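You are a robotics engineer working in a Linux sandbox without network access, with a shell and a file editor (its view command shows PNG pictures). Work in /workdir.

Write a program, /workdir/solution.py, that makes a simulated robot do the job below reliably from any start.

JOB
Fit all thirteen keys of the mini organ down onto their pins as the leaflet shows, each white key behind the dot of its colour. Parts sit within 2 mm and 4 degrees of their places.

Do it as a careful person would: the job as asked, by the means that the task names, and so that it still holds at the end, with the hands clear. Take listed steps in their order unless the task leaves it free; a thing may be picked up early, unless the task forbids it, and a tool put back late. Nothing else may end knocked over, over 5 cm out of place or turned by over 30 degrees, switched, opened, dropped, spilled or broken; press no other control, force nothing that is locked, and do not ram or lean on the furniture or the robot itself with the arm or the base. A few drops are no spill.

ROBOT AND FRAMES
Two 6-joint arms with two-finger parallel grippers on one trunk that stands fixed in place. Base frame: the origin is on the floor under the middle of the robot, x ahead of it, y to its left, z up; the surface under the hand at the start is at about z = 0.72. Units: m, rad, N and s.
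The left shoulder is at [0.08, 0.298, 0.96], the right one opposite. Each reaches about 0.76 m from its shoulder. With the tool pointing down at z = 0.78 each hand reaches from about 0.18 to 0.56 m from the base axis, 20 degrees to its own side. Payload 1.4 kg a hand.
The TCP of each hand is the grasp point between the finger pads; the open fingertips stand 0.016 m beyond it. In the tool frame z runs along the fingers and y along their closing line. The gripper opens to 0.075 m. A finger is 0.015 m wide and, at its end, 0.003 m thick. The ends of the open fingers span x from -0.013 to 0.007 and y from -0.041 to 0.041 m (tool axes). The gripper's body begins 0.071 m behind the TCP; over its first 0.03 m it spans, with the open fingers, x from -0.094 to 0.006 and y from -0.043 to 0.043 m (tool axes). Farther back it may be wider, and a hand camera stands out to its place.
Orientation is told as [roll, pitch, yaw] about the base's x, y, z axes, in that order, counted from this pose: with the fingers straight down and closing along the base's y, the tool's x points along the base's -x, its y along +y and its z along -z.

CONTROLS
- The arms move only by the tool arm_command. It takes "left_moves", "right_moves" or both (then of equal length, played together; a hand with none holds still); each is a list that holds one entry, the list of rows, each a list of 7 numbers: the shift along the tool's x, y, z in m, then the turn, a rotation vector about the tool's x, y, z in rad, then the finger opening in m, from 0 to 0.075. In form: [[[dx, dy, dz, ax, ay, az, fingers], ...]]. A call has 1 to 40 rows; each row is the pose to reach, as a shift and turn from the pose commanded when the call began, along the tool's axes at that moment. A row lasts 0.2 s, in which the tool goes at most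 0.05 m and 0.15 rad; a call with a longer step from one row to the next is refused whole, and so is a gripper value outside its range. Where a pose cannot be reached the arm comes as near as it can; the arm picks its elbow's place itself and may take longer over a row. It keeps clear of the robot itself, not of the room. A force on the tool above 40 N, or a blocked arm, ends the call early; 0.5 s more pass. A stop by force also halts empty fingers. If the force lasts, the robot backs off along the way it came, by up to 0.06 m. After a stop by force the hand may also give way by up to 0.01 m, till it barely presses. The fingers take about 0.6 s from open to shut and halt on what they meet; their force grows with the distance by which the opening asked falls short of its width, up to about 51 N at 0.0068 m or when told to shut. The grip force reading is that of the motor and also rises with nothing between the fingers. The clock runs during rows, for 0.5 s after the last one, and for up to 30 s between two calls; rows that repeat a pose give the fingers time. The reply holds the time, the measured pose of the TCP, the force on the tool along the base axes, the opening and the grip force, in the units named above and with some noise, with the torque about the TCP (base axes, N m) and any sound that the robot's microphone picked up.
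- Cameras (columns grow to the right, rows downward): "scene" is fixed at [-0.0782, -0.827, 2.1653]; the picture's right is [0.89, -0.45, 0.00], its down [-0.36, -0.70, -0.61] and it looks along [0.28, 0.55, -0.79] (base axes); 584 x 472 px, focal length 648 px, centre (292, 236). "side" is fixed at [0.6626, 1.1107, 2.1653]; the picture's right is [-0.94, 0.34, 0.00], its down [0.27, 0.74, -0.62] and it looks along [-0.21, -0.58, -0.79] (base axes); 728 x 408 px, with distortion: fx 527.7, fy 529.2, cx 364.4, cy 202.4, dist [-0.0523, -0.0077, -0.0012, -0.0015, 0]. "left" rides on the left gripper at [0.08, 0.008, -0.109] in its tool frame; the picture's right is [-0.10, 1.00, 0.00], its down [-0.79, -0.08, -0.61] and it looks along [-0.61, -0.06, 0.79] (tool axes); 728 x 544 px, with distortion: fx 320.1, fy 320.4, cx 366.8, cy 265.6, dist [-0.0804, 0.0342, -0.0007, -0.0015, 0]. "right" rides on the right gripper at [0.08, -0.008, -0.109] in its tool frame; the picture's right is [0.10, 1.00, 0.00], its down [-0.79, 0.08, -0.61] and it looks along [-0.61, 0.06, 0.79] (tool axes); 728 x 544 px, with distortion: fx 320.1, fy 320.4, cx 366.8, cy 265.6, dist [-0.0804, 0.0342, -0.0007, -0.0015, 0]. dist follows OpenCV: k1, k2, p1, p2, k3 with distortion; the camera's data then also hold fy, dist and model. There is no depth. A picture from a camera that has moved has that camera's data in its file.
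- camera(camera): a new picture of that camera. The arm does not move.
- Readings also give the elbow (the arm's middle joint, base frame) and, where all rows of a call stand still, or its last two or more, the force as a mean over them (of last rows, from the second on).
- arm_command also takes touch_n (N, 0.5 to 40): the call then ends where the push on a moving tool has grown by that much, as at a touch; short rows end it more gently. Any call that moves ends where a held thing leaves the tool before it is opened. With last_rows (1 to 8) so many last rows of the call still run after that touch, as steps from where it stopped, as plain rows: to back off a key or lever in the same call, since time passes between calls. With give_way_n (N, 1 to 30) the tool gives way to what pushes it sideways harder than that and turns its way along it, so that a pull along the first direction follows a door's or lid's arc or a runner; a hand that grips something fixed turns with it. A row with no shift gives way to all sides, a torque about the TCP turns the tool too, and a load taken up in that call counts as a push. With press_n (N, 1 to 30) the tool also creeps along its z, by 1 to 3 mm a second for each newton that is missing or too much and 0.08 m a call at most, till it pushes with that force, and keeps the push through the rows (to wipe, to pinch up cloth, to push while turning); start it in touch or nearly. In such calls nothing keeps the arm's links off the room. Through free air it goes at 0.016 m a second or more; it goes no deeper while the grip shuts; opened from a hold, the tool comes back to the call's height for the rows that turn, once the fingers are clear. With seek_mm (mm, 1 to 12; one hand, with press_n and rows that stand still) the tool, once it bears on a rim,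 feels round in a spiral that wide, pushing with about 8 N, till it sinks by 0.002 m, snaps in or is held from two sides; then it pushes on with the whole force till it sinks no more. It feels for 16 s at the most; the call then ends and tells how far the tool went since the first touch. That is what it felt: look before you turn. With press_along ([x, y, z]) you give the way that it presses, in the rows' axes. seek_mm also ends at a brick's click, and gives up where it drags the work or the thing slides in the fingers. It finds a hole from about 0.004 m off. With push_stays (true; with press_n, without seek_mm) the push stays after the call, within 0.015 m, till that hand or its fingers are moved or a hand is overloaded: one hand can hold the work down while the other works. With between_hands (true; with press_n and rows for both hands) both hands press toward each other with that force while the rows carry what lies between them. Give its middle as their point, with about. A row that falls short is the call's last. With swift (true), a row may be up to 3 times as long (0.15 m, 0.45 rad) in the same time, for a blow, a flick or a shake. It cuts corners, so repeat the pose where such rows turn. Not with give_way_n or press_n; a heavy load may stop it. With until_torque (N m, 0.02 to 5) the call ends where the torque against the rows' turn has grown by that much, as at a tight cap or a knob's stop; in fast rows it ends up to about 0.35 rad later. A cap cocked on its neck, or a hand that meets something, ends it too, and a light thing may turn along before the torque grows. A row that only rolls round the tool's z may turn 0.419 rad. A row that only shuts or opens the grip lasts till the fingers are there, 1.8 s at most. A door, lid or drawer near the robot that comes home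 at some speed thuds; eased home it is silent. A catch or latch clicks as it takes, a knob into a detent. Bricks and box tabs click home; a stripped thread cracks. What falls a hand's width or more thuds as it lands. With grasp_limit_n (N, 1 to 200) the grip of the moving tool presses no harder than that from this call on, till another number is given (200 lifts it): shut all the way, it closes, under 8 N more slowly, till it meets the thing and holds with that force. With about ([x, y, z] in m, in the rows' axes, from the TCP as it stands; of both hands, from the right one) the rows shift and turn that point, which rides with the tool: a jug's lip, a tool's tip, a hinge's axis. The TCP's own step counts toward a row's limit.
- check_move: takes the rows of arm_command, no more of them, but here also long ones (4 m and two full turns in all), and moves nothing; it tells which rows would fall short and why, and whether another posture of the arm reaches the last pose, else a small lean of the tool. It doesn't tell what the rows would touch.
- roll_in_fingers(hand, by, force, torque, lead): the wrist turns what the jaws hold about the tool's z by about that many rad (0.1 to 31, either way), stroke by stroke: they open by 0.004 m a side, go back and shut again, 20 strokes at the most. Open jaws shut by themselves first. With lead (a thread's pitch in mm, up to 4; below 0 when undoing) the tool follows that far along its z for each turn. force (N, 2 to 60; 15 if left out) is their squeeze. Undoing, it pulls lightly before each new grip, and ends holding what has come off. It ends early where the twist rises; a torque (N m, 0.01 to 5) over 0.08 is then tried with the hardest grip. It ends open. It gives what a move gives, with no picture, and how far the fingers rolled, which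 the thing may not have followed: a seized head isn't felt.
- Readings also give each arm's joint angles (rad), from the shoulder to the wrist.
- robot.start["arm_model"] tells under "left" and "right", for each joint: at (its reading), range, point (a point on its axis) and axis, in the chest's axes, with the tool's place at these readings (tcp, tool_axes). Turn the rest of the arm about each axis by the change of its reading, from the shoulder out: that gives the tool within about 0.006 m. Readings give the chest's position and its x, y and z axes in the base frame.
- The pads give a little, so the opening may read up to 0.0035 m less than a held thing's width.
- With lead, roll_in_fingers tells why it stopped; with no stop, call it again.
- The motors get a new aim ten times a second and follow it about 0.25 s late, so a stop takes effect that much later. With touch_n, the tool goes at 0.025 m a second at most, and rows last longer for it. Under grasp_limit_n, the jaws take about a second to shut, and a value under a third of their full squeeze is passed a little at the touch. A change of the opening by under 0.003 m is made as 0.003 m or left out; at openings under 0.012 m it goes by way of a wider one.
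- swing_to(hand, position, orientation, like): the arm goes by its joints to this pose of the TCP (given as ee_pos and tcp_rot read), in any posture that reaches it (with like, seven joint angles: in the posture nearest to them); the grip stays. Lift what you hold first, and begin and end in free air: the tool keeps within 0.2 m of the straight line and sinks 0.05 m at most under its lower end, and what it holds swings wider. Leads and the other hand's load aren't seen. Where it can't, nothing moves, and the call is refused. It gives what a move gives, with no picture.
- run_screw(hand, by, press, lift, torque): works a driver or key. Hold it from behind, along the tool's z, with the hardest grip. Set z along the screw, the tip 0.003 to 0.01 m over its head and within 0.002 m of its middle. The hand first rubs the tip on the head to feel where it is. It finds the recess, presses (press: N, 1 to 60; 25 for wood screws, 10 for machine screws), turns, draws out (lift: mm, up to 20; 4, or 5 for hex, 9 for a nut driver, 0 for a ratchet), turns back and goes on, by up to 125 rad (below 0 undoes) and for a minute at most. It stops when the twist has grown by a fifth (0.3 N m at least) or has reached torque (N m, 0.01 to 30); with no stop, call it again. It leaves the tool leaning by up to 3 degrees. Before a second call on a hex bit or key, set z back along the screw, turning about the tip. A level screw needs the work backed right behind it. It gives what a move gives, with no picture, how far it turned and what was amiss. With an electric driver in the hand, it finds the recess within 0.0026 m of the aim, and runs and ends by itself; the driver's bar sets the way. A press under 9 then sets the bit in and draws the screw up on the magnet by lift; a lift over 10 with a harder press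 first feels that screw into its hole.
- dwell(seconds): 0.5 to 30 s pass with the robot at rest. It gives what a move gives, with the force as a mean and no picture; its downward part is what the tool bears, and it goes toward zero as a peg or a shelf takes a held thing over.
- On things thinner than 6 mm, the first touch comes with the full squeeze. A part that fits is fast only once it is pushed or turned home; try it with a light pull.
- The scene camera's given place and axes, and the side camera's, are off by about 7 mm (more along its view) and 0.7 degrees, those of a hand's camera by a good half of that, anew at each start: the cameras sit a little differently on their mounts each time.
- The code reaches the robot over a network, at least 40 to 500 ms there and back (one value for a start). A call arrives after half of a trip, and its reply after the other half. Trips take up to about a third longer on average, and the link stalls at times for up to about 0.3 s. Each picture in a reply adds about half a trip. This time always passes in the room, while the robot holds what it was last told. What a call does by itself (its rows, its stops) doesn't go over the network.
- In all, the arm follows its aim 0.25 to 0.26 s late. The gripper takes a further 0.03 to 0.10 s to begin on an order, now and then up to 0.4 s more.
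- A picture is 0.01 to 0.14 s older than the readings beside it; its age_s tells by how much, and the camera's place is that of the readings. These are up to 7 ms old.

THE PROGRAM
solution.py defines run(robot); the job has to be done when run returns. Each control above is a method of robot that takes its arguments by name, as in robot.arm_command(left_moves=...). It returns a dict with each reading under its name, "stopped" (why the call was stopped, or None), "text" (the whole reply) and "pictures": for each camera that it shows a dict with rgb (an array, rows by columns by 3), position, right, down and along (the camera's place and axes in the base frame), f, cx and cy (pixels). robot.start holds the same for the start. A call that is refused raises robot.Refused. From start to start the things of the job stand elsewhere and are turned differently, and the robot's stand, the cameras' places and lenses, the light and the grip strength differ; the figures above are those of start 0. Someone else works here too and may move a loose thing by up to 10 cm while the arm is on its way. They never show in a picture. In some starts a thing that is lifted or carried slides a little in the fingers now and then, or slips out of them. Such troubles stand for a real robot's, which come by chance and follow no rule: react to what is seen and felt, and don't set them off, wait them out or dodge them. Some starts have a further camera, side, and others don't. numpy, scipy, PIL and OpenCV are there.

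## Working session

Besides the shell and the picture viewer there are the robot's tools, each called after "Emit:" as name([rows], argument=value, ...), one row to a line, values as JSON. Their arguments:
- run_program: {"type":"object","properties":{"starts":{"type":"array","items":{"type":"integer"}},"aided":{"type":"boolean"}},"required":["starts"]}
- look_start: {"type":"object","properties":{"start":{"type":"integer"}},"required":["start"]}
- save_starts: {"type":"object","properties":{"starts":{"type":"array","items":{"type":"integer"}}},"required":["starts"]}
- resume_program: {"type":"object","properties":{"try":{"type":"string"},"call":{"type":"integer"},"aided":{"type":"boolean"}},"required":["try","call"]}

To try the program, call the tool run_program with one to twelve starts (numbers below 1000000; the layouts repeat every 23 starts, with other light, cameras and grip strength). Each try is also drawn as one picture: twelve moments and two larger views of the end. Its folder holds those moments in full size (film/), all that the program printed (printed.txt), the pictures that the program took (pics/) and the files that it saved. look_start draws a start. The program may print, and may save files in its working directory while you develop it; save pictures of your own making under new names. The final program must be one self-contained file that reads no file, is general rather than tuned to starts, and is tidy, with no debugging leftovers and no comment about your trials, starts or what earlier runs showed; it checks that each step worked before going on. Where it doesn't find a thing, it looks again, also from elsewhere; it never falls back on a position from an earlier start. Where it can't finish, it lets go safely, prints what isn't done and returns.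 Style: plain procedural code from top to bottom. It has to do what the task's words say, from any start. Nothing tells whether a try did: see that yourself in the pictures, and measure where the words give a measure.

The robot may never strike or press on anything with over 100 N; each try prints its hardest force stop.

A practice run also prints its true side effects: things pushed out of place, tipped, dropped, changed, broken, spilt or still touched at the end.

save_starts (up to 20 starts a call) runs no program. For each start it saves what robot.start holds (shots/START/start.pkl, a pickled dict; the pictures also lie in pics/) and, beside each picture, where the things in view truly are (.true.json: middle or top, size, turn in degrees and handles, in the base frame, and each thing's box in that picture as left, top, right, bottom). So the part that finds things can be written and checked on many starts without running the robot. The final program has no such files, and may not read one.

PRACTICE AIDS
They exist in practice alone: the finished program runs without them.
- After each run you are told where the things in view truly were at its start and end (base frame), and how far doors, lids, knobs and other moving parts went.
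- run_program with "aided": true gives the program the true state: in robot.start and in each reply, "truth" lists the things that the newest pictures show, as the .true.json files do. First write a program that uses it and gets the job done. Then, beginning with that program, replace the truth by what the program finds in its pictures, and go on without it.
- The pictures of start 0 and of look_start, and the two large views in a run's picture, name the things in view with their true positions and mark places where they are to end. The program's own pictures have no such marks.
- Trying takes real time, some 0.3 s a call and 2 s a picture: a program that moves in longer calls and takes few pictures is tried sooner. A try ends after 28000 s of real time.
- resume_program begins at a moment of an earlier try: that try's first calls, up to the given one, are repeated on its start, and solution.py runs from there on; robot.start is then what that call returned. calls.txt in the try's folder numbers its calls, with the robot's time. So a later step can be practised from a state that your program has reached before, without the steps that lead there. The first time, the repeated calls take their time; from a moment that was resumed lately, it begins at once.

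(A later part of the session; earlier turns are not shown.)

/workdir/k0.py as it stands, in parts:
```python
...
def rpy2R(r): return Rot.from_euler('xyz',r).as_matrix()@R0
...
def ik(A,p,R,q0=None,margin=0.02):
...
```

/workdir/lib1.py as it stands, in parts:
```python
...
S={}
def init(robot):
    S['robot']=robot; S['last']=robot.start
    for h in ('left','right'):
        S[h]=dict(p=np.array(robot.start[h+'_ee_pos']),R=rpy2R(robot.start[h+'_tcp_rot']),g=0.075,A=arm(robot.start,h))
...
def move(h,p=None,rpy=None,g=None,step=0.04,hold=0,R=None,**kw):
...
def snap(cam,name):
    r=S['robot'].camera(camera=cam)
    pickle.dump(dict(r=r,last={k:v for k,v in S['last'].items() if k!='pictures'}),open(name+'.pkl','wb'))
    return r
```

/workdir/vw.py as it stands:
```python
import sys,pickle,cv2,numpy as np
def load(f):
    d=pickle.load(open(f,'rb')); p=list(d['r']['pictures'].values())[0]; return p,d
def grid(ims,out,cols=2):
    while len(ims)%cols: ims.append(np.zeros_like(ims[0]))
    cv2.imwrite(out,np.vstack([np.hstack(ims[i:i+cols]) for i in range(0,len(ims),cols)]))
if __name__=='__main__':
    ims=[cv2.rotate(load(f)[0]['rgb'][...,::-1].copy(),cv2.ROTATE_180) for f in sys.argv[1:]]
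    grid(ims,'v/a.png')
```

View /workdir/v/a.png

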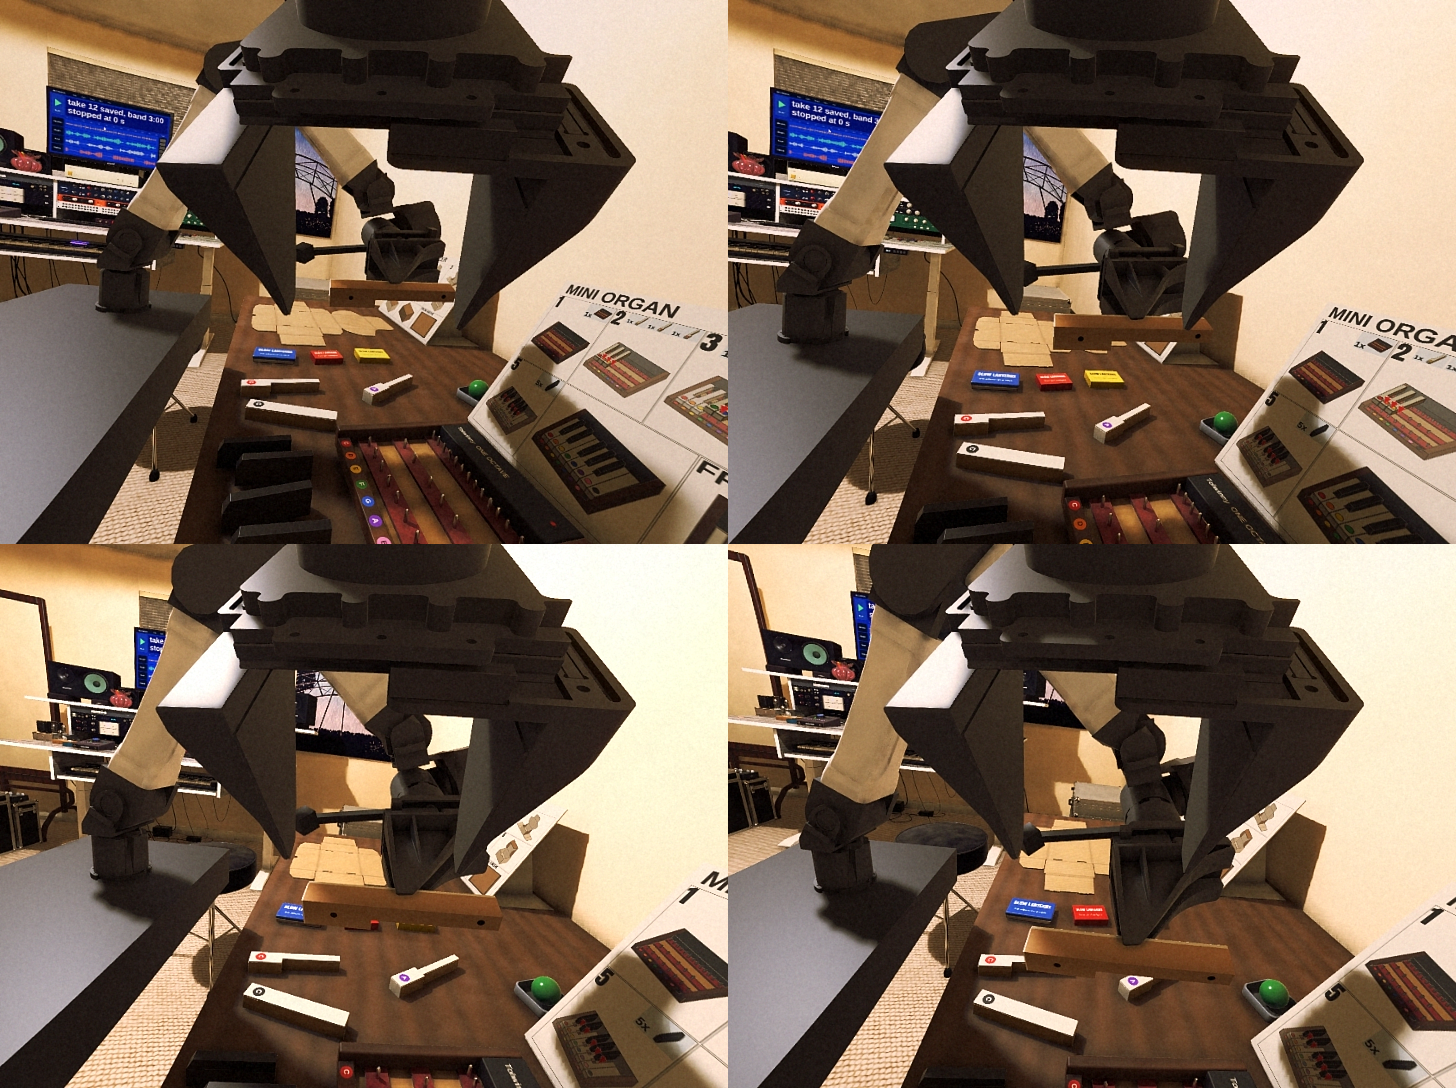

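```bash
cd /workdir; python3 - <<'E'
from vw import *
o=[]
for n,(x,y,w,h) in [('u2',(280,290,240,120)),('u3',(280,330,240,120))]:
    im=cv2.rotate(load(f'runs/005_start1/{n}.pkl')[0]['rgb'][...,::-1].copy(),cv2.ROTATE_180)[y:y+h,x:x+w]
    im=(255*(im/255.)**0.6).astype(np.uint8)
    o.append(cv2.resize(im,None,fx=5,fy=5,interpolation=cv2.INTER_CUBIC))
grid(o,'v/a.png',1)
E
```

```text
(no output)
```

View /workdir/v/a.png

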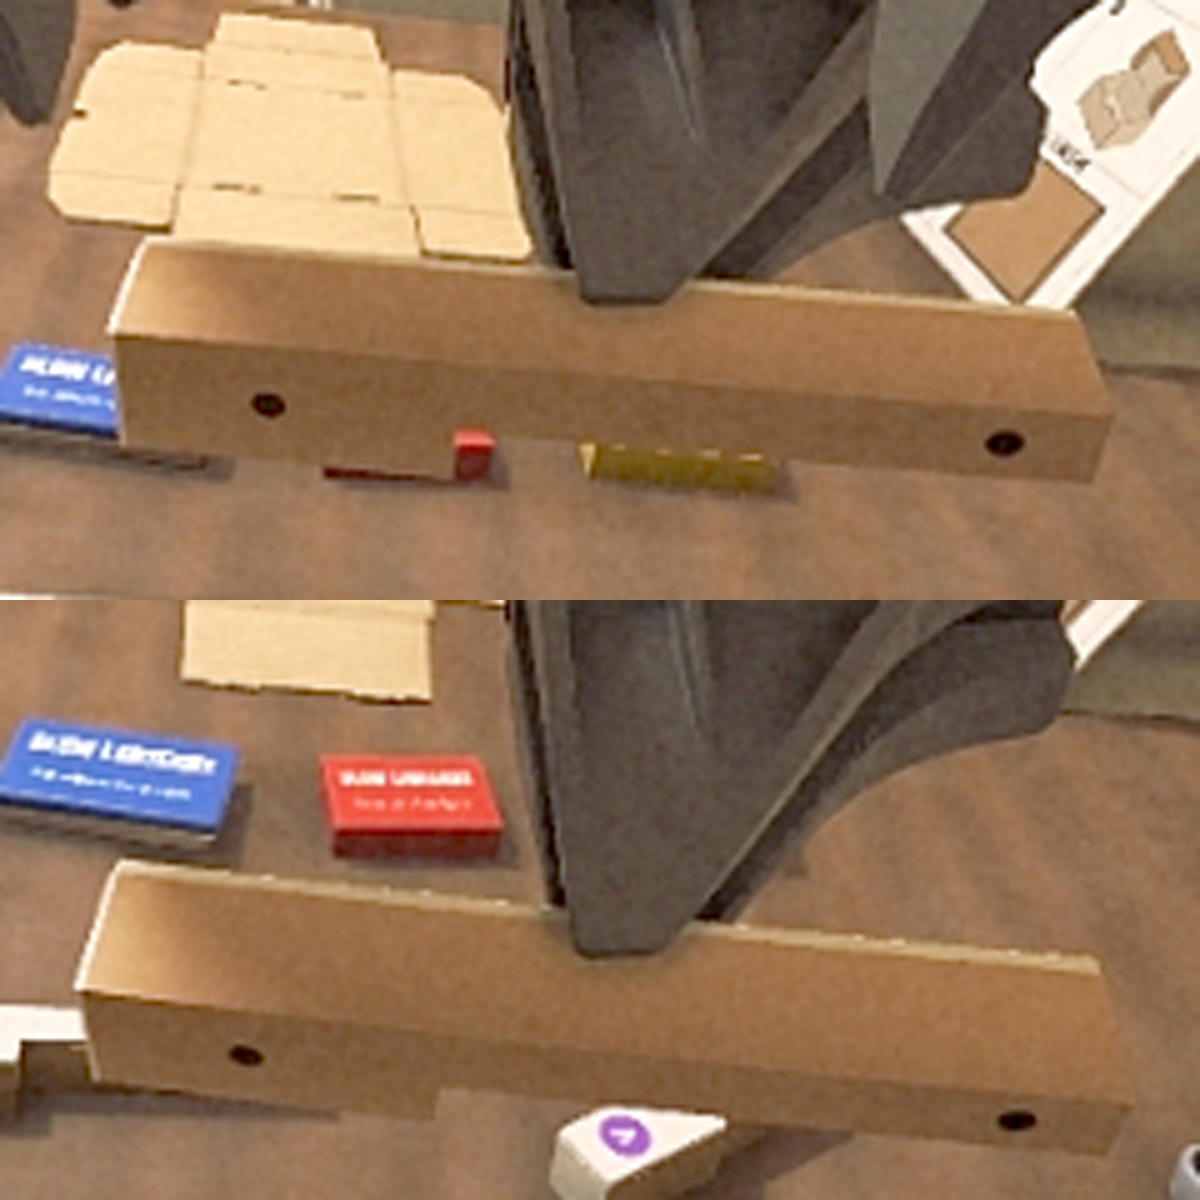

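```bash
cd /workdir
cat > exp4.py <<'E'
def reach(h,p,yaw,p0=0.0,roll=0):
    for pitch in np.arange(p0,-0.9,-0.05):
        q,e=ik(S[h]['A'],np.array(p),rpy2R([roll,pitch,yaw]))
        if e<1e-4 and q[2]>0.6 and abs(q[3])<1.5: return pitch
def look(h,p,yaw,name,p0=0.0,roll=0,g=None):
    pit=reach(h,p,yaw,p0,roll)
    if pit is None: print('skip',name); return
    try: move(h,p,[roll,pit,yaw],g=g,hold=1)
    except RuntimeError as e: print(e); return
    snap(h,name)
def run(robot):
    init(robot)
    T=robot.start['truth']; T=T['things'] if isinstance(T,dict) else T
    pickle.dump(robot.start,open('start.pkl','wb'))
    fr=[t for t in T if t['name']=='key frame']
    fx,fy=fr[0]['centre'][:2] if fr else (0.572,0.05)
    move('right',[0.28,-0.33,1.0],[0,0,0]); move('left',[0.28,0.33,1.0],[0,0,0])
    for h,s in (('left',1),('right',-1)):
        look(h,[0.27,s*0.3,1.0],0,h+'_s0',g=0.0)
        look(h,[0.40,s*0.3,1.0],0,h+'_s1',g=0.0)
        look(h,[0.30,s*0.08,1.0],0,h+'_s2',g=0.0)
        look(h,[fx-0.07,fy+s*0.05,0.88],0,h+'_f0',g=0.075)
        look(h,[fx-0.04,fy+s*0.05,0.80],0,h+'_f1',g=0.03)
        look(h,[fx-0.04,fy+s*0.0,0.79],0,h+'_f2',-0.3,g=0.0)
        look(h,[fx-0.02,fy+s*0.06,0.80],-s*0.7,h+'_f3',g=0.05)
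        look(h,[fx-0.03,fy+s*0.02,0.81],s*0.5,h+'_f4',g=0.02)
        look(h,[fx-0.18,fy+s*0.02,0.82],0,h+'_b0',g=0.03)
        look(h,[fx-0.18,fy+s*0.06,0.78],0,h+'_b1',g=0.03)
        look(h,[fx-0.18,fy+s*0.04,0.80],-s*1.2,h+'_b2',g=0.03)
        look(h,[fx-0.16,fy+s*0.2,0.80],0,h+'_w0',g=0.03)
        look(h,[fx+0.0,fy+s*0.2,0.80],0,h+'_w1',g=0.03)
        move(h,[0.28,s*0.33,1.0],[0,0,0])
E
cat k0.py lib1.py exp4.py > solution.py
```

```text
(no output)
```

Emit:
run_program(starts=[2,4,12,9], aided=true)

```text
start 2: the program ran to its end; ended at 66 s after 54 calls; force stops 0; side effects: none; picture: runs/006_start2/film.png
truly, at the start (base frame, m): red-dot key middle [0.386, 0.363, 0.73], turned -69.0 degrees; orange-dot key middle [0.565, -0.101, 0.73], turned -107.0 degrees; yellow-dot key middle [0.518, 0.268, 0.73], turned -87.0 degrees; green-dot key middle [0.336, -0.178, 0.73], turned -92.0 degrees; blue-dot key middle [0.371, -0.101, 0.73], turned -89.0 degrees; purple-dot key middle [0.538, 0.361, 0.73], turned -78.0 degrees; pink-dot key middle [0.62, -0.167, 0.73], turned -90.0 degrees; black-dot key middle [0.362, 0.281, 0.73], turned -72.0 degrees; sharp key middle [0.329, 0.193, 0.736], turned -86.0 degrees; sharp key middle [0.348, 0.137, 0.736], turned -83.0 degrees; sharp key middle [0.31, 0.082, 0.736], turned -89.0 degrees; sharp key middle [0.359, 0.051, 0.736], turned -89.0 degrees; sharp key middle [0.367, -0.031, 0.736], turned -40.0 degrees; key frame middle [0.522, 0.1, 0.736], turned -90.0 degrees; album tin middle [0.348, 0.505, 0.728], turned -6.0 degrees; badge box middle [0.463, 0.505, 0.728], turned 7.0 degrees
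truly, at the end (base frame, m): red-dot key middle [0.386, 0.363, 0.73], turned -69.0 degrees; orange-dot key middle [0.565, -0.101, 0.73], turned -107.0 degrees; yellow-dot key middle [0.518, 0.268, 0.73], turned -87.0 degrees; green-dot key middle [0.336, -0.178, 0.73], turned -92.0 degrees; blue-dot key middle [0.371, -0.101, 0.73], turned -89.0 degrees; purple-dot key middle [0.538, 0.361, 0.73], turned -78.0 degrees; pink-dot key middle [0.62, -0.167, 0.73], turned -90.0 degrees; black-dot key middle [0.362, 0.281, 0.73], turned -72.0 degrees; sharp key middle [0.329, 0.193, 0.736], turned -86.0 degrees; sharp key middle [0.348, 0.137, 0.736], turned -83.0 degrees; sharp key middle [0.31, 0.082, 0.736], turned -89.0 degrees; sharp key middle [0.359, 0.051, 0.736], turned -89.0 degrees; sharp key middle [0.367, -0.031, 0.736], turned -40.0 degrees; album tin middle [0.348, 0.505, 0.728], turned -6.0 degrees; badge box middle [0.463, 0.505, 0.728], turned 7.0 degrees; brown mailer right inner wall middle [0.423, 0.631, 0.721], turned to 0.0 degrees (shut 90.0, open 0.0)
truly, parts that move: brown mailer right inner wall turns from 90 (shut) to 0 (open) degrees: 0 at the start, 0 to 0 on the way, 0 at the end
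492 0.12  0.81 ] [0.  0.  0.5] err [-1.4 -1.5 -2.7] [ 0.002  0.006 -0.008] F [5.2, -1.2, -0.3] gap 0.0196 0.1 t 20.9 
l cmd [0.342 0.12  0.82 ] [0. 0. 0.] err [ 1.1 -0.  -1. ] [0.004 0.005 0.009] F [1.9, -1.7, -0.3] gap 0.0296 0.1 t 23.2 
l cmd [0.342 0.16  0.78 ] [0. 0. 0.] err [ 0.5 -1.7  2.4] [ 0.    -0.002  0.007] F [0.2, -0.4, 0.5] gap 0.0296 0.1 t 24.8 
l cmd [0.342 0.14  0.8  ] [ 0.   0.  -1.2] err [ 0.8  0.4 -1.7] [0.    0.    0.006] F [-0.1, -0.3, 1.4] gap 0.0296 0.1 t 27.9 
l cmd [0.362 0.3   0.8  ] [0. 0. 0.] err [-1.2  0.9 -0.3] [ 0.004  0.002 -0.005] F [-0.6, -0.7, -1.0] gap 0.0296 0.1 t 31.1 
l cmd [0.522 0.3   0.8  ] [0. 0. 0.] err [0.5 0.8 0.1] [ 0.003 -0.002 -0.002] F [-6.3, 0.3, 0.8] gap 0.0296 0.0 t 33.4 
l cmd [0.28 0.33 1.  ] [0. 0. 0.] err [2.2 1.  0.4] [0.005 0.    0.   ] F [0.5, 0.1, -0.5] gap 0.0296 0.1 t 36.0 
r cmd [ 0.27 -0.3   1.  ] [0. 0. 0.] err [ 3.  -1.2  1.7] [-0.003 -0.005 -0.001] F [0.0, 0.1, 0.4] gap 0.0 37.4 t 37.1 
r cmd [ 0.4 -0.3  1. ] [ 0.   -0.05  0.  ] err [0.2 1.2 2.6] [-0.004 -0.004 -0.002] F [-1.2, -0.6, -0.5] gap 0.0 37.3 t 39.0 
r cmd [ 0.3  -0.08  1.  ] [0. 0. 0.] err [-1.3 -0.4 -0.6] [ 0.007 -0.005  0.   ] F [-1.2, 0.5, 0.3] gap 0.0 37.6 t 41.6 
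r cmd [0.452 0.05  0.88 ] [ 0.   -0.35  0.  ] err [-0.1 -0.7 -1.4] [ 0.004  0.001 -0.002] F [2.3, 1.6, 0.6] gap 0.0748 0.1 t 44.0 
r cmd [0.482 0.05  0.8  ] [ 0.   -0.35  0.  ] err [-1.6 -1.1 -0.7] [-0.003  0.006  0.001] F [-4.1, -1.9, 0.3] gap 0.0304 0.1 t 45.9 
r cmd [0.482 0.1   0.79 ] [ 0.   -0.55  0.  ] err [ 0.2 -1.  -1. ] [0.004 0.004 0.005] F [4.1, 4.3, -0.9] gap 0.0 37.1 t 47.7 
r cmd [0.502 0.04  0.8  ] [ 0.   -0.35  0.7 ] err [1.4 1.4 3.2] [ 0.003 -0.008 -0.003] F [-0.9, -1.5, -0.3] gap 0.0504 0.1 t 50.3 
skip right_f4
r cmd [0.342 0.08  0.82 ] [0. 0. 0.] err [ 1.  -0.7 -3.5] [-0.005 -0.003  0.002] F [2.5, 2.3, -0.4] gap 0.0304 0.0 t 53.0 
r cmd [0.342 0.04  0.78 ] [0. 0. 0.] err [-1.1  0.5 -3.3] [-0.01   0.002 -0.002] F [3.1, 4.1, -1.0] gap 0.0304 0.1 t 54.9 
r cmd [0.342 0.06  0.8  ] [0.  0.  1.2] err [ 0.6 -1.2 -1.9] [ 0.001 -0.003 -0.004] F [1.7, 0.6, 0.5] gap 0.0304 0.1 t 58.0 
r cmd [ 0.362 -0.1    0.8  ] [0. 0. 0.] err [-1.7  0.7 -2.1] [-0.007  0.005  0.007] F [0.3, 0.5, 0.5] gap 0.0304 0.1 t 61.1 
r cmd [ 0.522 -0.1    0.8  ] [ 0.   -0.15  0.  ] err [0.  0.9 2.5] [ 0.003  0.002 -0.002] F [0.3, 0.0, 0.5] gap 0.0304 0.1 t 63.3 
r cmd [ 0.28 -0.33  1.  ] [0. 0. 0.] err [-0.5  0.  -1. ] [-0.005  0.005 -0.004] F [1.2, 0.6, 1.0] gap 0.0304 0.1 t 66.2

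start 4: the program ran to its end; ended at 62 s after 54 calls; force stops 0; side effects: none; picture: runs/006_start4/film.png
truly, at the start (base frame, m): red-dot key middle [0.359, 0.337, 0.73], turned -77.0 degrees; orange-dot key middle [0.547, -0.056, 0.73], turned -103.0 degrees; yellow-dot key middle [0.565, 0.29, 0.73], turned -98.0 degrees; green-dot key middle [0.369, -0.16, 0.73], turned -101.0 degrees; blue-dot key middle [0.375, -0.097, 0.73], turned 81.0 degrees; purple-dot key middle [0.541, 0.385, 0.73], turned -113.0 degrees; pink-dot key middle [0.571, -0.143, 0.73], turned -80.0 degrees; black-dot key middle [0.363, 0.269, 0.73], turned -84.0 degrees; sharp key middle [0.344, 0.216, 0.736], turned -79.0 degrees; sharp key middle [0.339, 0.147, 0.736], turned -79.0 degrees; sharp key middle [0.313, 0.102, 0.736], turned -96.0 degrees; sharp key middle [0.321, 0.068, 0.736], turned -89.0 degrees; sharp key middle [0.333, -0.001, 0.736], turned 109.0 degrees; key frame middle [0.522, 0.1, 0.736], turned -90.0 degrees; album tin middle [0.348, 0.505, 0.728], turned -6.0 degrees; badge box middle [0.463, 0.505, 0.728], turned 7.0 degrees
truly, at the end (base frame, m): red-dot key middle [0.359, 0.337, 0.73], turned -77.0 degrees; orange-dot key middle [0.547, -0.056, 0.73], turned -103.0 degrees; yellow-dot key middle [0.565, 0.29, 0.73], turned -98.0 degrees; green-dot key middle [0.369, -0.16, 0.73], turned -101.0 degrees; blue-dot key middle [0.375, -0.097, 0.73], turned 81.0 degrees; purple-dot key middle [0.541, 0.385, 0.73], turned -113.0 degrees; pink-dot key middle [0.571, -0.143, 0.73], turned -80.0 degrees; black-dot key middle [0.363, 0.269, 0.73], turned -84.0 degrees; sharp key middle [0.344, 0.216, 0.736], turned -79.0 degrees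; sharp key middle [0.339, 0.147, 0.736], turned -79.0 degrees; sharp key middle [0.313, 0.102, 0.736], turned -96.0 degrees; sharp key middle [0.321, 0.068, 0.736], turned -89.0 degrees; sharp key middle [0.333, -0.001, 0.736], turned 109.0 degrees; album tin middle [0.348, 0.505, 0.728], turned -6.0 degrees; badge box middle [0.463, 0.505, 0.728], turned 7.0 degrees; brown mailer right inner wall middle [0.423, 0.631, 0.721], turned to 0.0 degrees (shut 90.0, open 0.0)
truly, parts that move: brown mailer right inner wall turns from 90 (shut) to 0 (open) degrees: 0 at the start, 0 to 0 on the way, 0 at the end
0.81 ] [0.  0.  0.5] err [-1.7 -0.2 -3.7] [ 0.004  0.007 -0.008] F [2.4, 0.2, 0.3] gap 0.0196 0.0 t 19.4 
l cmd [0.342 0.12  0.82 ] [0. 0. 0.] err [ 0.3  0.8 -2.4] [0.001 0.007 0.005] F [2.6, -2.8, -0.2] gap 0.0296 0.1 t 21.4 
l cmd [0.342 0.16  0.78 ] [0. 0. 0.] err [ 1.7 -0.5  1.7] [-0.002 -0.003 -0.   ] F [-0.6, 0.2, 0.5] gap 0.0296 0.1 t 22.8 
l cmd [0.342 0.14  0.8  ] [ 0.   0.  -1.2] err [ 1.3  0.6 -1.8] [-0.001  0.002  0.004] F [-0.4, -0.1, 0.3] gap 0.0296 0.1 t 25.8 
l cmd [0.362 0.3   0.8  ] [0. 0. 0.] err [0.1 0.2 0.1] [ 0.002 -0.003 -0.004] F [0.1, 0.1, -0.4] gap 0.0296 0.0 t 28.8 
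l cmd [0.522 0.3   0.8  ] [0. 0. 0.] err [0.5 0.3 2.5] [ 0.002 -0.011 -0.004] F [-2.6, 0.1, 0.4] gap 0.0296 0.1 t 30.8 
l cmd [0.28 0.33 1.  ] [0. 0. 0.] err [ 2.   1.  -0.2] [ 0.005 -0.009  0.   ] F [0.9, -1.3, 1.0] gap 0.0296 0.1 t 33.2 
r cmd [ 0.27 -0.3   1.  ] [0. 0. 0.] err [ 1.4 -1.9  0.2] [-0.    -0.005 -0.003] F [1.2, -0.3, 0.6] gap 0.0 38.4 t 34.7 
r cmd [ 0.4 -0.3  1. ] [ 0.   -0.05  0.  ] err [ 0.5 -0.2  0.8] [-0.    -0.009 -0.001] F [-0.8, 0.3, -0.9] gap 0.0 37.8 t 36.5 
r cmd [ 0.3  -0.08  1.  ] [0. 0. 0.] err [-0.1  0.3  0.1] [ 0.005 -0.004  0.005] F [-0.6, -0.9, -1.3] gap 0.0 37.9 t 38.9 
r cmd [0.452 0.05  0.88 ] [ 0.   -0.35  0.  ] err [ 1.1 -1.   3.5] [ 0.008 -0.004  0.001] F [-2.3, -2.5, -1.6] gap 0.075 0.0 t 41.2 
r cmd [0.482 0.05  0.8  ] [ 0.   -0.35  0.  ] err [-0.6 -1.5  2.2] [-0.003  0.    -0.002] F [-0.7, -0.9, -0.8] gap 0.0306 0.1 t 42.9 
r cmd [0.482 0.1   0.79 ] [ 0.   -0.55  0.  ] err [1.1 0.7 5.8] [ 0.004 -0.001 -0.001] F [3.3, 3.5, -0.1] gap 0.0 39.8 t 44.3 
r cmd [0.502 0.04  0.8  ] [ 0.   -0.35  0.7 ] err [0.3 1.3 2.7] [ 0.002 -0.006 -0.001] F [-1.5, -1.4, -0.3] gap 0.0497 0.0 t 46.8 
skip right_f4
r cmd [0.342 0.08  0.82 ] [0. 0. 0.] err [ 0.7 -1.9 -3.7] [-0.009  0.     0.   ] F [0.8, 1.3, 0.9] gap 0.0296 0.0 t 49.4 
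r cmd [0.342 0.04  0.78 ] [0. 0. 0.] err [-1.7 -0.1 -3.3] [-0.012  0.002 -0.002] F [2.7, 1.9, -0.4] gap 0.0296 0.0 t 50.8 
r cmd [0.342 0.06  0.8  ] [0.  0.  1.2] err [ 0.8 -0.8  0.8] [-0.001 -0.002 -0.006] F [-0.7, -1.2, 0.9] gap 0.0296 0.0 t 53.8 
r cmd [ 0.362 -0.1    0.8  ] [0. 0. 0.] err [-1.7 -1.2 -2.6] [-0.007  0.003  0.005] F [0.8, 0.0, -0.1] gap 0.0296 0.0 t 56.8 
r cmd [ 0.522 -0.1    0.8  ] [ 0.   -0.15  0.  ] err [0.3 2.3 2.7] [ 0.007 -0.004 -0.002] F [0.7, 0.2, -0.7] gap 0.0296 0.0 t 58.8 
r cmd [ 0.28 -0.33  1.  ] [0. 0. 0.] err [1.5 0.  0.3] [-0.004 -0.009 -0.005] F [1.3, 0.4, 0.1] gap 0.0296 0.0 t 61.6

start 12: the program ran to its end; ended at 71 s after 56 calls; force stops 0; side effects: none; picture: runs/006_start12/film.png
truly, at the start (base frame, m): red-dot key middle [0.364, 0.434, 0.73], turned 94.0 degrees; orange-dot key middle [0.56, -0.08, 0.73], turned -77.0 degrees; yellow-dot key middle [0.535, 0.277, 0.73], turned -79.0 degrees; green-dot key middle [0.293, -0.13, 0.73], turned -107.0 degrees; blue-dot key middle [0.285, -0.059, 0.73], turned -87.0 degrees; purple-dot key middle [0.479, 0.346, 0.73], turned -82.0 degrees; pink-dot key middle [0.45, -0.159, 0.73], turned -113.0 degrees; black-dot key middle [0.323, 0.28, 0.73], turned -92.0 degrees; sharp key middle [0.279, 0.241, 0.736], turned 88.0 degrees; sharp key middle [0.267, 0.156, 0.736], turned -120.0 degrees; sharp key middle [0.304, 0.099, 0.736], turned -81.0 degrees; sharp key middle [0.273, 0.064, 0.736], turned -90.0 degrees; sharp key middle [0.264, 0.008, 0.736], turned -101.0 degrees; key frame middle [0.472, 0.1, 0.736], turned -90.0 degrees; album tin middle [0.298, 0.505, 0.728], turned -6.0 degrees; badge box middle [0.413, 0.505, 0.728], turned 7.0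 degrees
truly, at the end (base frame, m): red-dot key middle [0.364, 0.434, 0.73], turned 94.0 degrees; orange-dot key middle [0.56, -0.08, 0.73], turned -77.0 degrees; yellow-dot key middle [0.535, 0.277, 0.73], turned -79.0 degrees; green-dot key middle [0.293, -0.13, 0.73], turned -107.0 degrees; blue-dot key middle [0.285, -0.059, 0.73], turned -87.0 degrees; purple-dot key middle [0.479, 0.346, 0.73], turned -82.0 degrees; pink-dot key middle [0.45, -0.159, 0.73], turned -113.0 degrees; black-dot key middle [0.323, 0.28, 0.73], turned -92.0 degrees; sharp key middle [0.279, 0.241, 0.736], turned 88.0 degrees; sharp key middle [0.267, 0.156, 0.736], turned -120.0 degrees; sharp key middle [0.304, 0.099, 0.736], turned -81.0 degrees; sharp key middle [0.273, 0.064, 0.736], turned -90.0 degrees; sharp key middle [0.264, 0.008, 0.736], turned -101.0 degrees; album tin middle [0.298, 0.505, 0.728], turned -6.0 degrees; badge box middle [0.413, 0.505, 0.728], turned 7.0 degrees; key frame middle [0.472, 0.1, 0.736], turned -90.0 degrees
0.292 0.12  0.82 ] [0. 0. 0.] err [-0.5  1.1 -1.5] [0.002 0.005 0.007] F [2.6, -1.0, -0.9] gap 0.0297 0.1 t 23.8 
l cmd [0.292 0.16  0.78 ] [0. 0. 0.] err [ 2.3 -0.3  1.7] [-0.002 -0.005  0.002] F [0.5, -0.8, -0.5] gap 0.0297 0.1 t 25.4 
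l cmd [0.292 0.14  0.8  ] [ 0.   0.  -1.2] err [-0.2  0.4 -2. ] [0.    0.004 0.01 ] F [0.3, 0.6, 0.1] gap 0.0297 0.0 t 28.6 
l cmd [0.312 0.3   0.8  ] [0. 0. 0.] err [-0.9 -1.5 -1.5] [ 0.002  0.002 -0.007] F [0.6, 0.1, 0.2] gap 0.0297 0.1 t 31.9 
l cmd [0.472 0.3   0.8  ] [0. 0. 0.] err [ 2.  -0.2 -0.7] [ 0.002 -0.002 -0.003] F [-1.0, 0.4, -0.1] gap 0.0297 0.0 t 34.1 
l cmd [0.28 0.33 1.  ] [0. 0. 0.] err [ 0.1 -3.  -5.8] [ 0.002  0.009 -0.   ] F [0.7, 0.1, 0.6] gap 0.0297 0.0 t 36.5 
r cmd [ 0.27 -0.3   1.  ] [0. 0. 0.] err [ 3.3 -1.  -1.5] [-0.002 -0.003 -0.004] F [1.0, -0.6, 0.7] gap 0.0 43.5 t 38.1 
r cmd [ 0.4 -0.3  1. ] [ 0.   -0.05  0.  ] err [-1.  -0.4  0.8] [-0.002 -0.004 -0.005] F [-1.3, 0.1, -1.1] gap 0.0 43.4 t 40.1 
r cmd [ 0.3  -0.08  1.  ] [0. 0. 0.] err [ 0.3  2.8 -1.1] [ 0.003 -0.002  0.004] F [2.0, 0.4, -0.8] gap 0.0 43.9 t 42.7 
r cmd [0.402 0.05  0.88 ] [ 0.   -0.15  0.  ] err [-1.5 -1.7  0.6] [ 0.003  0.003 -0.002] F [0.6, -0.2, -0.7] gap 0.0749 0.0 t 45.1 
r cmd [0.432 0.05  0.8  ] [ 0.   -0.15  0.  ] err [-0.7 -0.6  3.1] [ 0.002 -0.005 -0.005] F [-0.6, 1.0, -0.6] gap 0.0297 0.1 t 47.0 
r cmd [0.432 0.1   0.79 ] [ 0.   -0.35  0.  ] err [-2.6 -0.9  0.3] [-0.     0.005  0.002] F [-1.1, -1.9, 0.3] gap 0.0 43.9 t 48.6 
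r cmd [0.452 0.04  0.8  ] [-0.  -0.2  0.7] err [2.3 0.8 2.4] [ 0.002 -0.009 -0.004] F [-0.5, 0.9, -0.5] gap 0.0504 0.0 t 51.0 
r cmd [0.442 0.08  0.81 ] [ 0.   -0.55 -0.5 ] err [ 1.4 -1.2  2. ] [ 0.006 -0.001  0.002] F [0.0, -0.1, -0.4] gap 0.0203 0.1 t 54.6 
r cmd [0.292 0.08  0.82 ] [0. 0. 0.] err [-0.6 -2.5 -5. ] [-0.005  0.002 -0.008] F [0.9, 1.0, 0.3] gap 0.0304 0.0 t 57.2 
r cmd [0.292 0.04  0.78 ] [0. 0. 0.] err [ 0.9 -1.5 -4.2] [-0.007  0.004 -0.005] F [0.3, 1.3, -0.5] gap 0.0304 0.1 t 58.7 
r cmd [0.292 0.06  0.8  ] [0.  0.  1.2] err [ 0.7 -1.3 -1.4] [ 0.002 -0.003 -0.011] F [0.9, 1.3, 0.9] gap 0.0304 0.1 t 61.9 
r cmd [ 0.312 -0.1    0.8  ] [0. 0. 0.] err [-3.   0.9  0.6] [-0.003  0.003  0.005] F [-2.3, -0.6, 0.5] gap 0.0304 0.0 t 65.1 
r cmd [ 0.472 -0.1    0.8  ] [0. 0. 0.] err [-1.5  3.4  3.4] [ 0.    -0.007  0.   ] F [1.7, -0.3, 0.2] gap 0.0304 0.0 t 67.5 
r cmd [ 0.28 -0.33  1.  ] [0. 0. 0.] err [ 1.6 -0.7 -4. ] [-0.01   0.007 -0.002] F [1.0, 1.0, 0.0] gap 0.0304 0.1 t 70.5

start 9: the program ran to its end; ended at 66 s after 56 calls; force stops 0; side effects: none; picture: runs/006_start9/film.png
truly, at the start (base frame, m): red-dot key middle [0.267, 0.269, 0.73], turned -98.0 degrees; orange-dot key middle [0.466, -0.157, 0.73], turned -86.0 degrees; yellow-dot key middle [0.424, 0.198, 0.73], turned -92.0 degrees; green-dot key middle [0.264, -0.212, 0.73], turned 105.0 degrees; blue-dot key middle [0.297, -0.146, 0.73], turned -88.0 degrees; purple-dot key middle [0.446, 0.287, 0.73], turned -89.0 degrees; pink-dot key middle [0.45, -0.237, 0.73], turned -87.0 degrees; black-dot key middle [0.233, 0.191, 0.73], turned -90.0 degrees; sharp key middle [0.253, 0.113, 0.736], turned 69.0 degrees; sharp key middle [0.24, 0.038, 0.736], turned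 -89.0 degrees; sharp key middle [0.225, -0.017, 0.736], turned -87.0 degrees; sharp key middle [0.254, -0.058, 0.736], turned -93.0 degrees; sharp key middle [0.242, -0.091, 0.736], turned -93.0 degrees; key frame middle [0.422, 0.0, 0.736], turned -90.0 degrees; album tin middle [0.248, 0.405, 0.728], turned -6.0 degrees; badge box middle [0.363, 0.405, 0.728], turned 7.0 degrees
truly, at the end (base frame, m): red-dot key middle [0.267, 0.269, 0.73], turned -98.0 degrees; orange-dot key middle [0.466, -0.157, 0.73], turned -86.0 degrees; yellow-dot key middle [0.424, 0.198, 0.73], turned -92.0 degrees; green-dot key middle [0.264, -0.212, 0.73], turned 105.0 degrees; blue-dot key middle [0.297, -0.146, 0.73], turned -88.0 degrees; purple-dot key middle [0.446, 0.287, 0.73], turned -89.0 degrees; pink-dot key middle [0.45, -0.237, 0.73], turned -87.0 degrees; black-dot key middle [0.233, 0.191, 0.73], turned -90.0 degrees; sharp key middle [0.253, 0.113, 0.736], turned 69.0 degrees; sharp key middle [0.24, 0.038, 0.736], turned -89.0 degrees; sharp key middle [0.225, -0.017, 0.736], turned -87.0 degrees; sharp key middle [0.254, -0.058, 0.736], turned -93.0 degrees; sharp key middle [0.242, -0.091, 0.736], turned -93.0 degrees; album tin middle [0.248, 0.405, 0.728], turned -6.0 degrees; badge box middle [0.363, 0.405, 0.728], turned 7.0 degrees; brown mailer right inner wall middle [0.323, 0.531, 0.721], turned to 0.0 degrees (shut 90.0, open 0.0)
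truly, parts that move: brown mailer right inner wall turns from 90 (shut) to 0 (open) degrees: 0 at the start, 0 to 0 on the way, 0 at the end
02  0.82 ] [0. 0. 0.] err [-0.5  1.5 -1. ] [-0.     0.007  0.005] F [0.3, 0.3, 0.4] gap 0.0304 0.0 t 22.6 
l cmd [0.242 0.06  0.78 ] [0. 0. 0.] err [ 1.1 -1.3  1.1] [-0.005 -0.     0.004] F [1.0, -0.1, 0.1] gap 0.0304 0.0 t 24.1 
l cmd [0.242 0.04  0.8  ] [ 0.   0.  -1.2] err [-0.1  1.5 -0.8] [-0.002 -0.001  0.002] F [1.2, 0.4, -0.8] gap 0.0304 0.2 t 27.3 
l cmd [0.262 0.2   0.8  ] [0. 0. 0.] err [-1.6 -0.4 -0.8] [ 0.003  0.007 -0.011] F [1.2, -0.1, -1.0] gap 0.0304 0.1 t 30.5 
l cmd [0.422 0.2   0.8  ] [0. 0. 0.] err [ 0.4 -0.3  1.5] [-0.    -0.004 -0.004] F [-1.4, 0.6, 1.0] gap 0.0304 0.2 t 32.5 
l cmd [0.28 0.33 1.  ] [0. 0. 0.] err [ 0.5 -2.5 -2.9] [ 0.005  0.007 -0.004] F [-0.2, -1.2, -1.9] gap 0.0304 0.1 t 34.9 
r cmd [ 0.27 -0.3   1.  ] [0. 0. 0.] err [ 0.8 -1.3  0.5] [ 0.    -0.002  0.003] F [0.3, -0.5, 0.2] gap 0.0 37.5 t 36.0 
r cmd [ 0.4 -0.3  1. ] [ 0.   -0.05  0.  ] err [-0.6 -0.7 -0.3] [ 0.    -0.004  0.   ] F [-0.9, -1.3, -1.0] gap 0.0 37.7 t 37.9 
r cmd [ 0.3  -0.08  1.  ] [0. 0. 0.] err [ 1.3 -2.   0.9] [ 0.005 -0.005  0.005] F [-0.5, -0.4, -0.2] gap 0.0 37.6 t 40.5 
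r cmd [ 0.352 -0.05   0.88 ] [0. 0. 0.] err [-4.7  0.8  0.9] [-0.003  0.005  0.   ] F [-1.8, -1.3, -0.7] gap 0.075 0.1 t 42.5 
r cmd [ 0.382 -0.05   0.8  ] [0. 0. 0.] err [-1.7 -1.2  2.4] [-0.002  0.004 -0.003] F [-1.6, -1.2, 0.6] gap 0.0304 0.1 t 44.2 
r cmd [0.382 0.    0.79 ] [ 0.  -0.3  0. ] err [ 0.5 -1.2 -1.9] [-0.002  0.005 -0.001] F [0.2, 0.2, -0.4] gap 0.0 36.5 t 46.0 
r cmd [ 0.402 -0.06   0.8  ] [0.  0.  0.7] err [-0.1  0.1  1.1] [-0.001 -0.01  -0.   ] F [-1.2, -1.2, -0.1] gap 0.0496 0.1 t 48.6 
r cmd [ 0.392 -0.02   0.81 ] [ 0.   0.  -0.5] err [-0.1  0.  -2.1] [-0.005  0.005  0.01 ] F [1.2, 0.6, -0.1] gap 0.0196 0.0 t 51.8 
r cmd [ 0.242 -0.02   0.82 ] [0. 0. 0.] err [ 0.8 -2.2 -1.2] [-0.005  0.003 -0.005] F [-0.9, -1.1, 0.4] gap 0.0296 0.1 t 53.9 
r cmd [ 0.242 -0.06   0.78 ] [0. 0. 0.] err [-0.1  1.8  0.5] [ 0.001 -0.003  0.001] F [2.8, 1.5, -1.2] gap 0.0296 0.1 t 55.5 
r cmd [ 0.242 -0.04   0.8  ] [0.  0.  1.2] err [ 0.  -1.9 -1.6] [-0.003 -0.001 -0.005] F [0.2, -1.0, -0.5] gap 0.0296 0.1 t 58.7 
r cmd [ 0.262 -0.2    0.8  ] [0. 0. 0.] err [-1.9  0.   0. ] [-0.005  0.005  0.011] F [0.5, 0.6, -1.9] gap 0.0296 0.1 t 61.9 
r cmd [ 0.422 -0.2    0.8  ] [0. 0. 0.] err [1.  1.2 2.8] [-0.003 -0.005  0.003] F [-3.9, -0.7, 0.4] gap 0.0296 0.0 t 63.9 
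r cmd [ 0.28 -0.33  1.  ] [0. 0. 0.] err [ 3.4 -0.1 -1.1] [-0.005  0.004  0.002] F [2.3, 0.3, 1.1] gap 0.0296 0.1 t 66.3
```

```bash
ls /workdir/runs
```

```text
003_start1
004_start1
005_start1
006_start12
006_start2
006_start4
006_start9
```

```bash
cd /workdir; python3 vw.py runs/006_start2/left_b1.pkl runs/006_start2/right_b2.pkl runs/006_start4/left_b2.pkl runs/006_start4/right_b0.pkl runs/006_start12/left_b0.pkl runs/006_start9/right_b1.pkl
```

```text
(no output)
```

View /workdir/v/a.png

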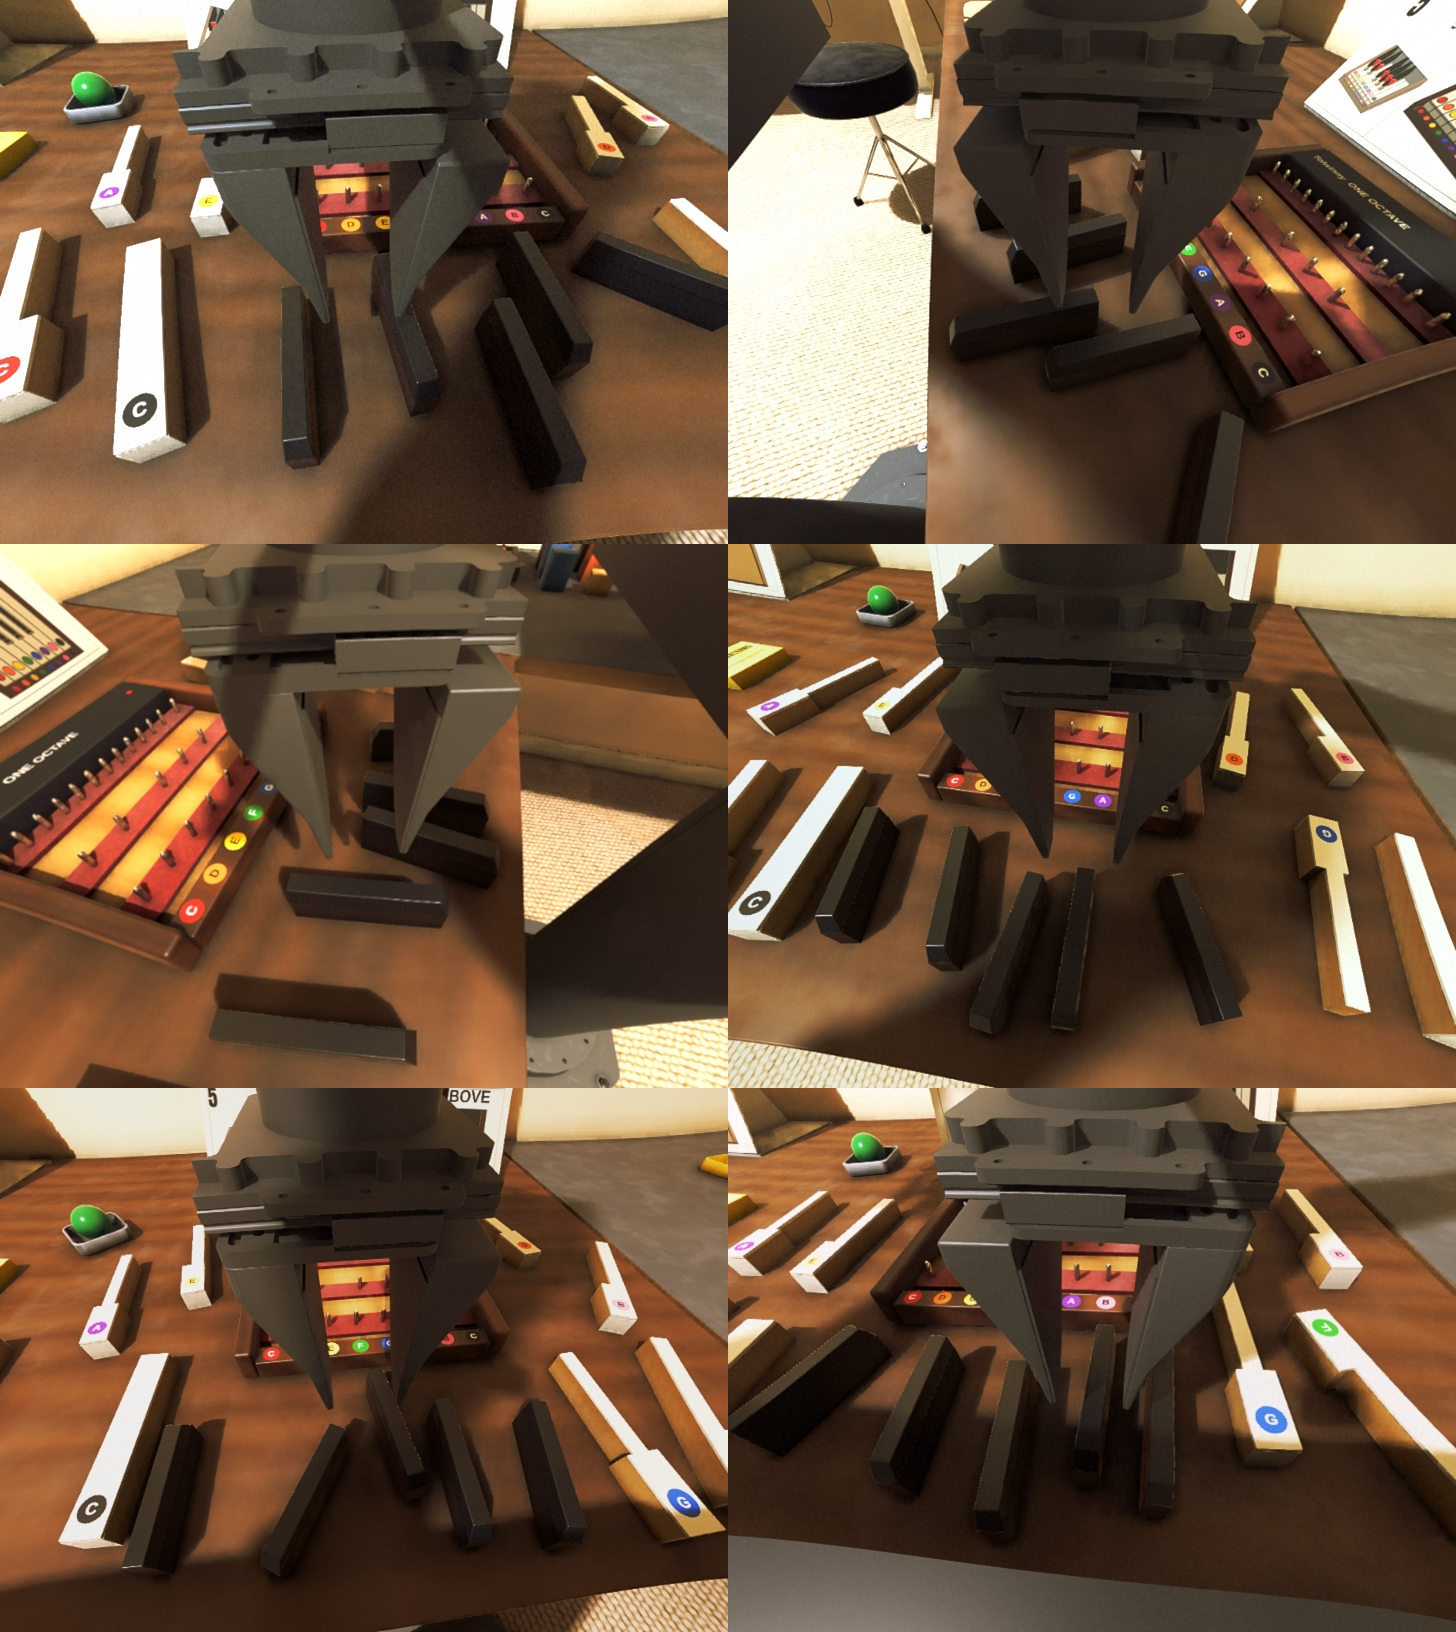

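```bash
cd /workdir; python3 - <<'E'
from vw import *
o=[]
for f in ['006_start2/left_b1','006_start2/right_b2','006_start4/right_b0','006_start9/right_b1']:
    im=cv2.rotate(load(f'runs/{f}.pkl')[0]['rgb'],cv2.ROTATE_180)[230:].astype(np.float32)
    g=cv2.GaussianBlur(im,(0,0),0.8)
    L=np.log(g+4)
    a=np.clip((L-np.log(8))/(np.log(110)-np.log(8)),0,1)[...,::-1]*255
    c=np.clip((L[...,0]-0.5*L[...,1]-0.5*L[...,2])/0.8,0,1)*255
    o+= [a.astype(np.uint8),cv2.cvtColor(c.astype(np.uint8),cv2.COLOR_GRAY2BGR)]
grid(o,'v/a.png',2)
E
```

```text
(no output)
```

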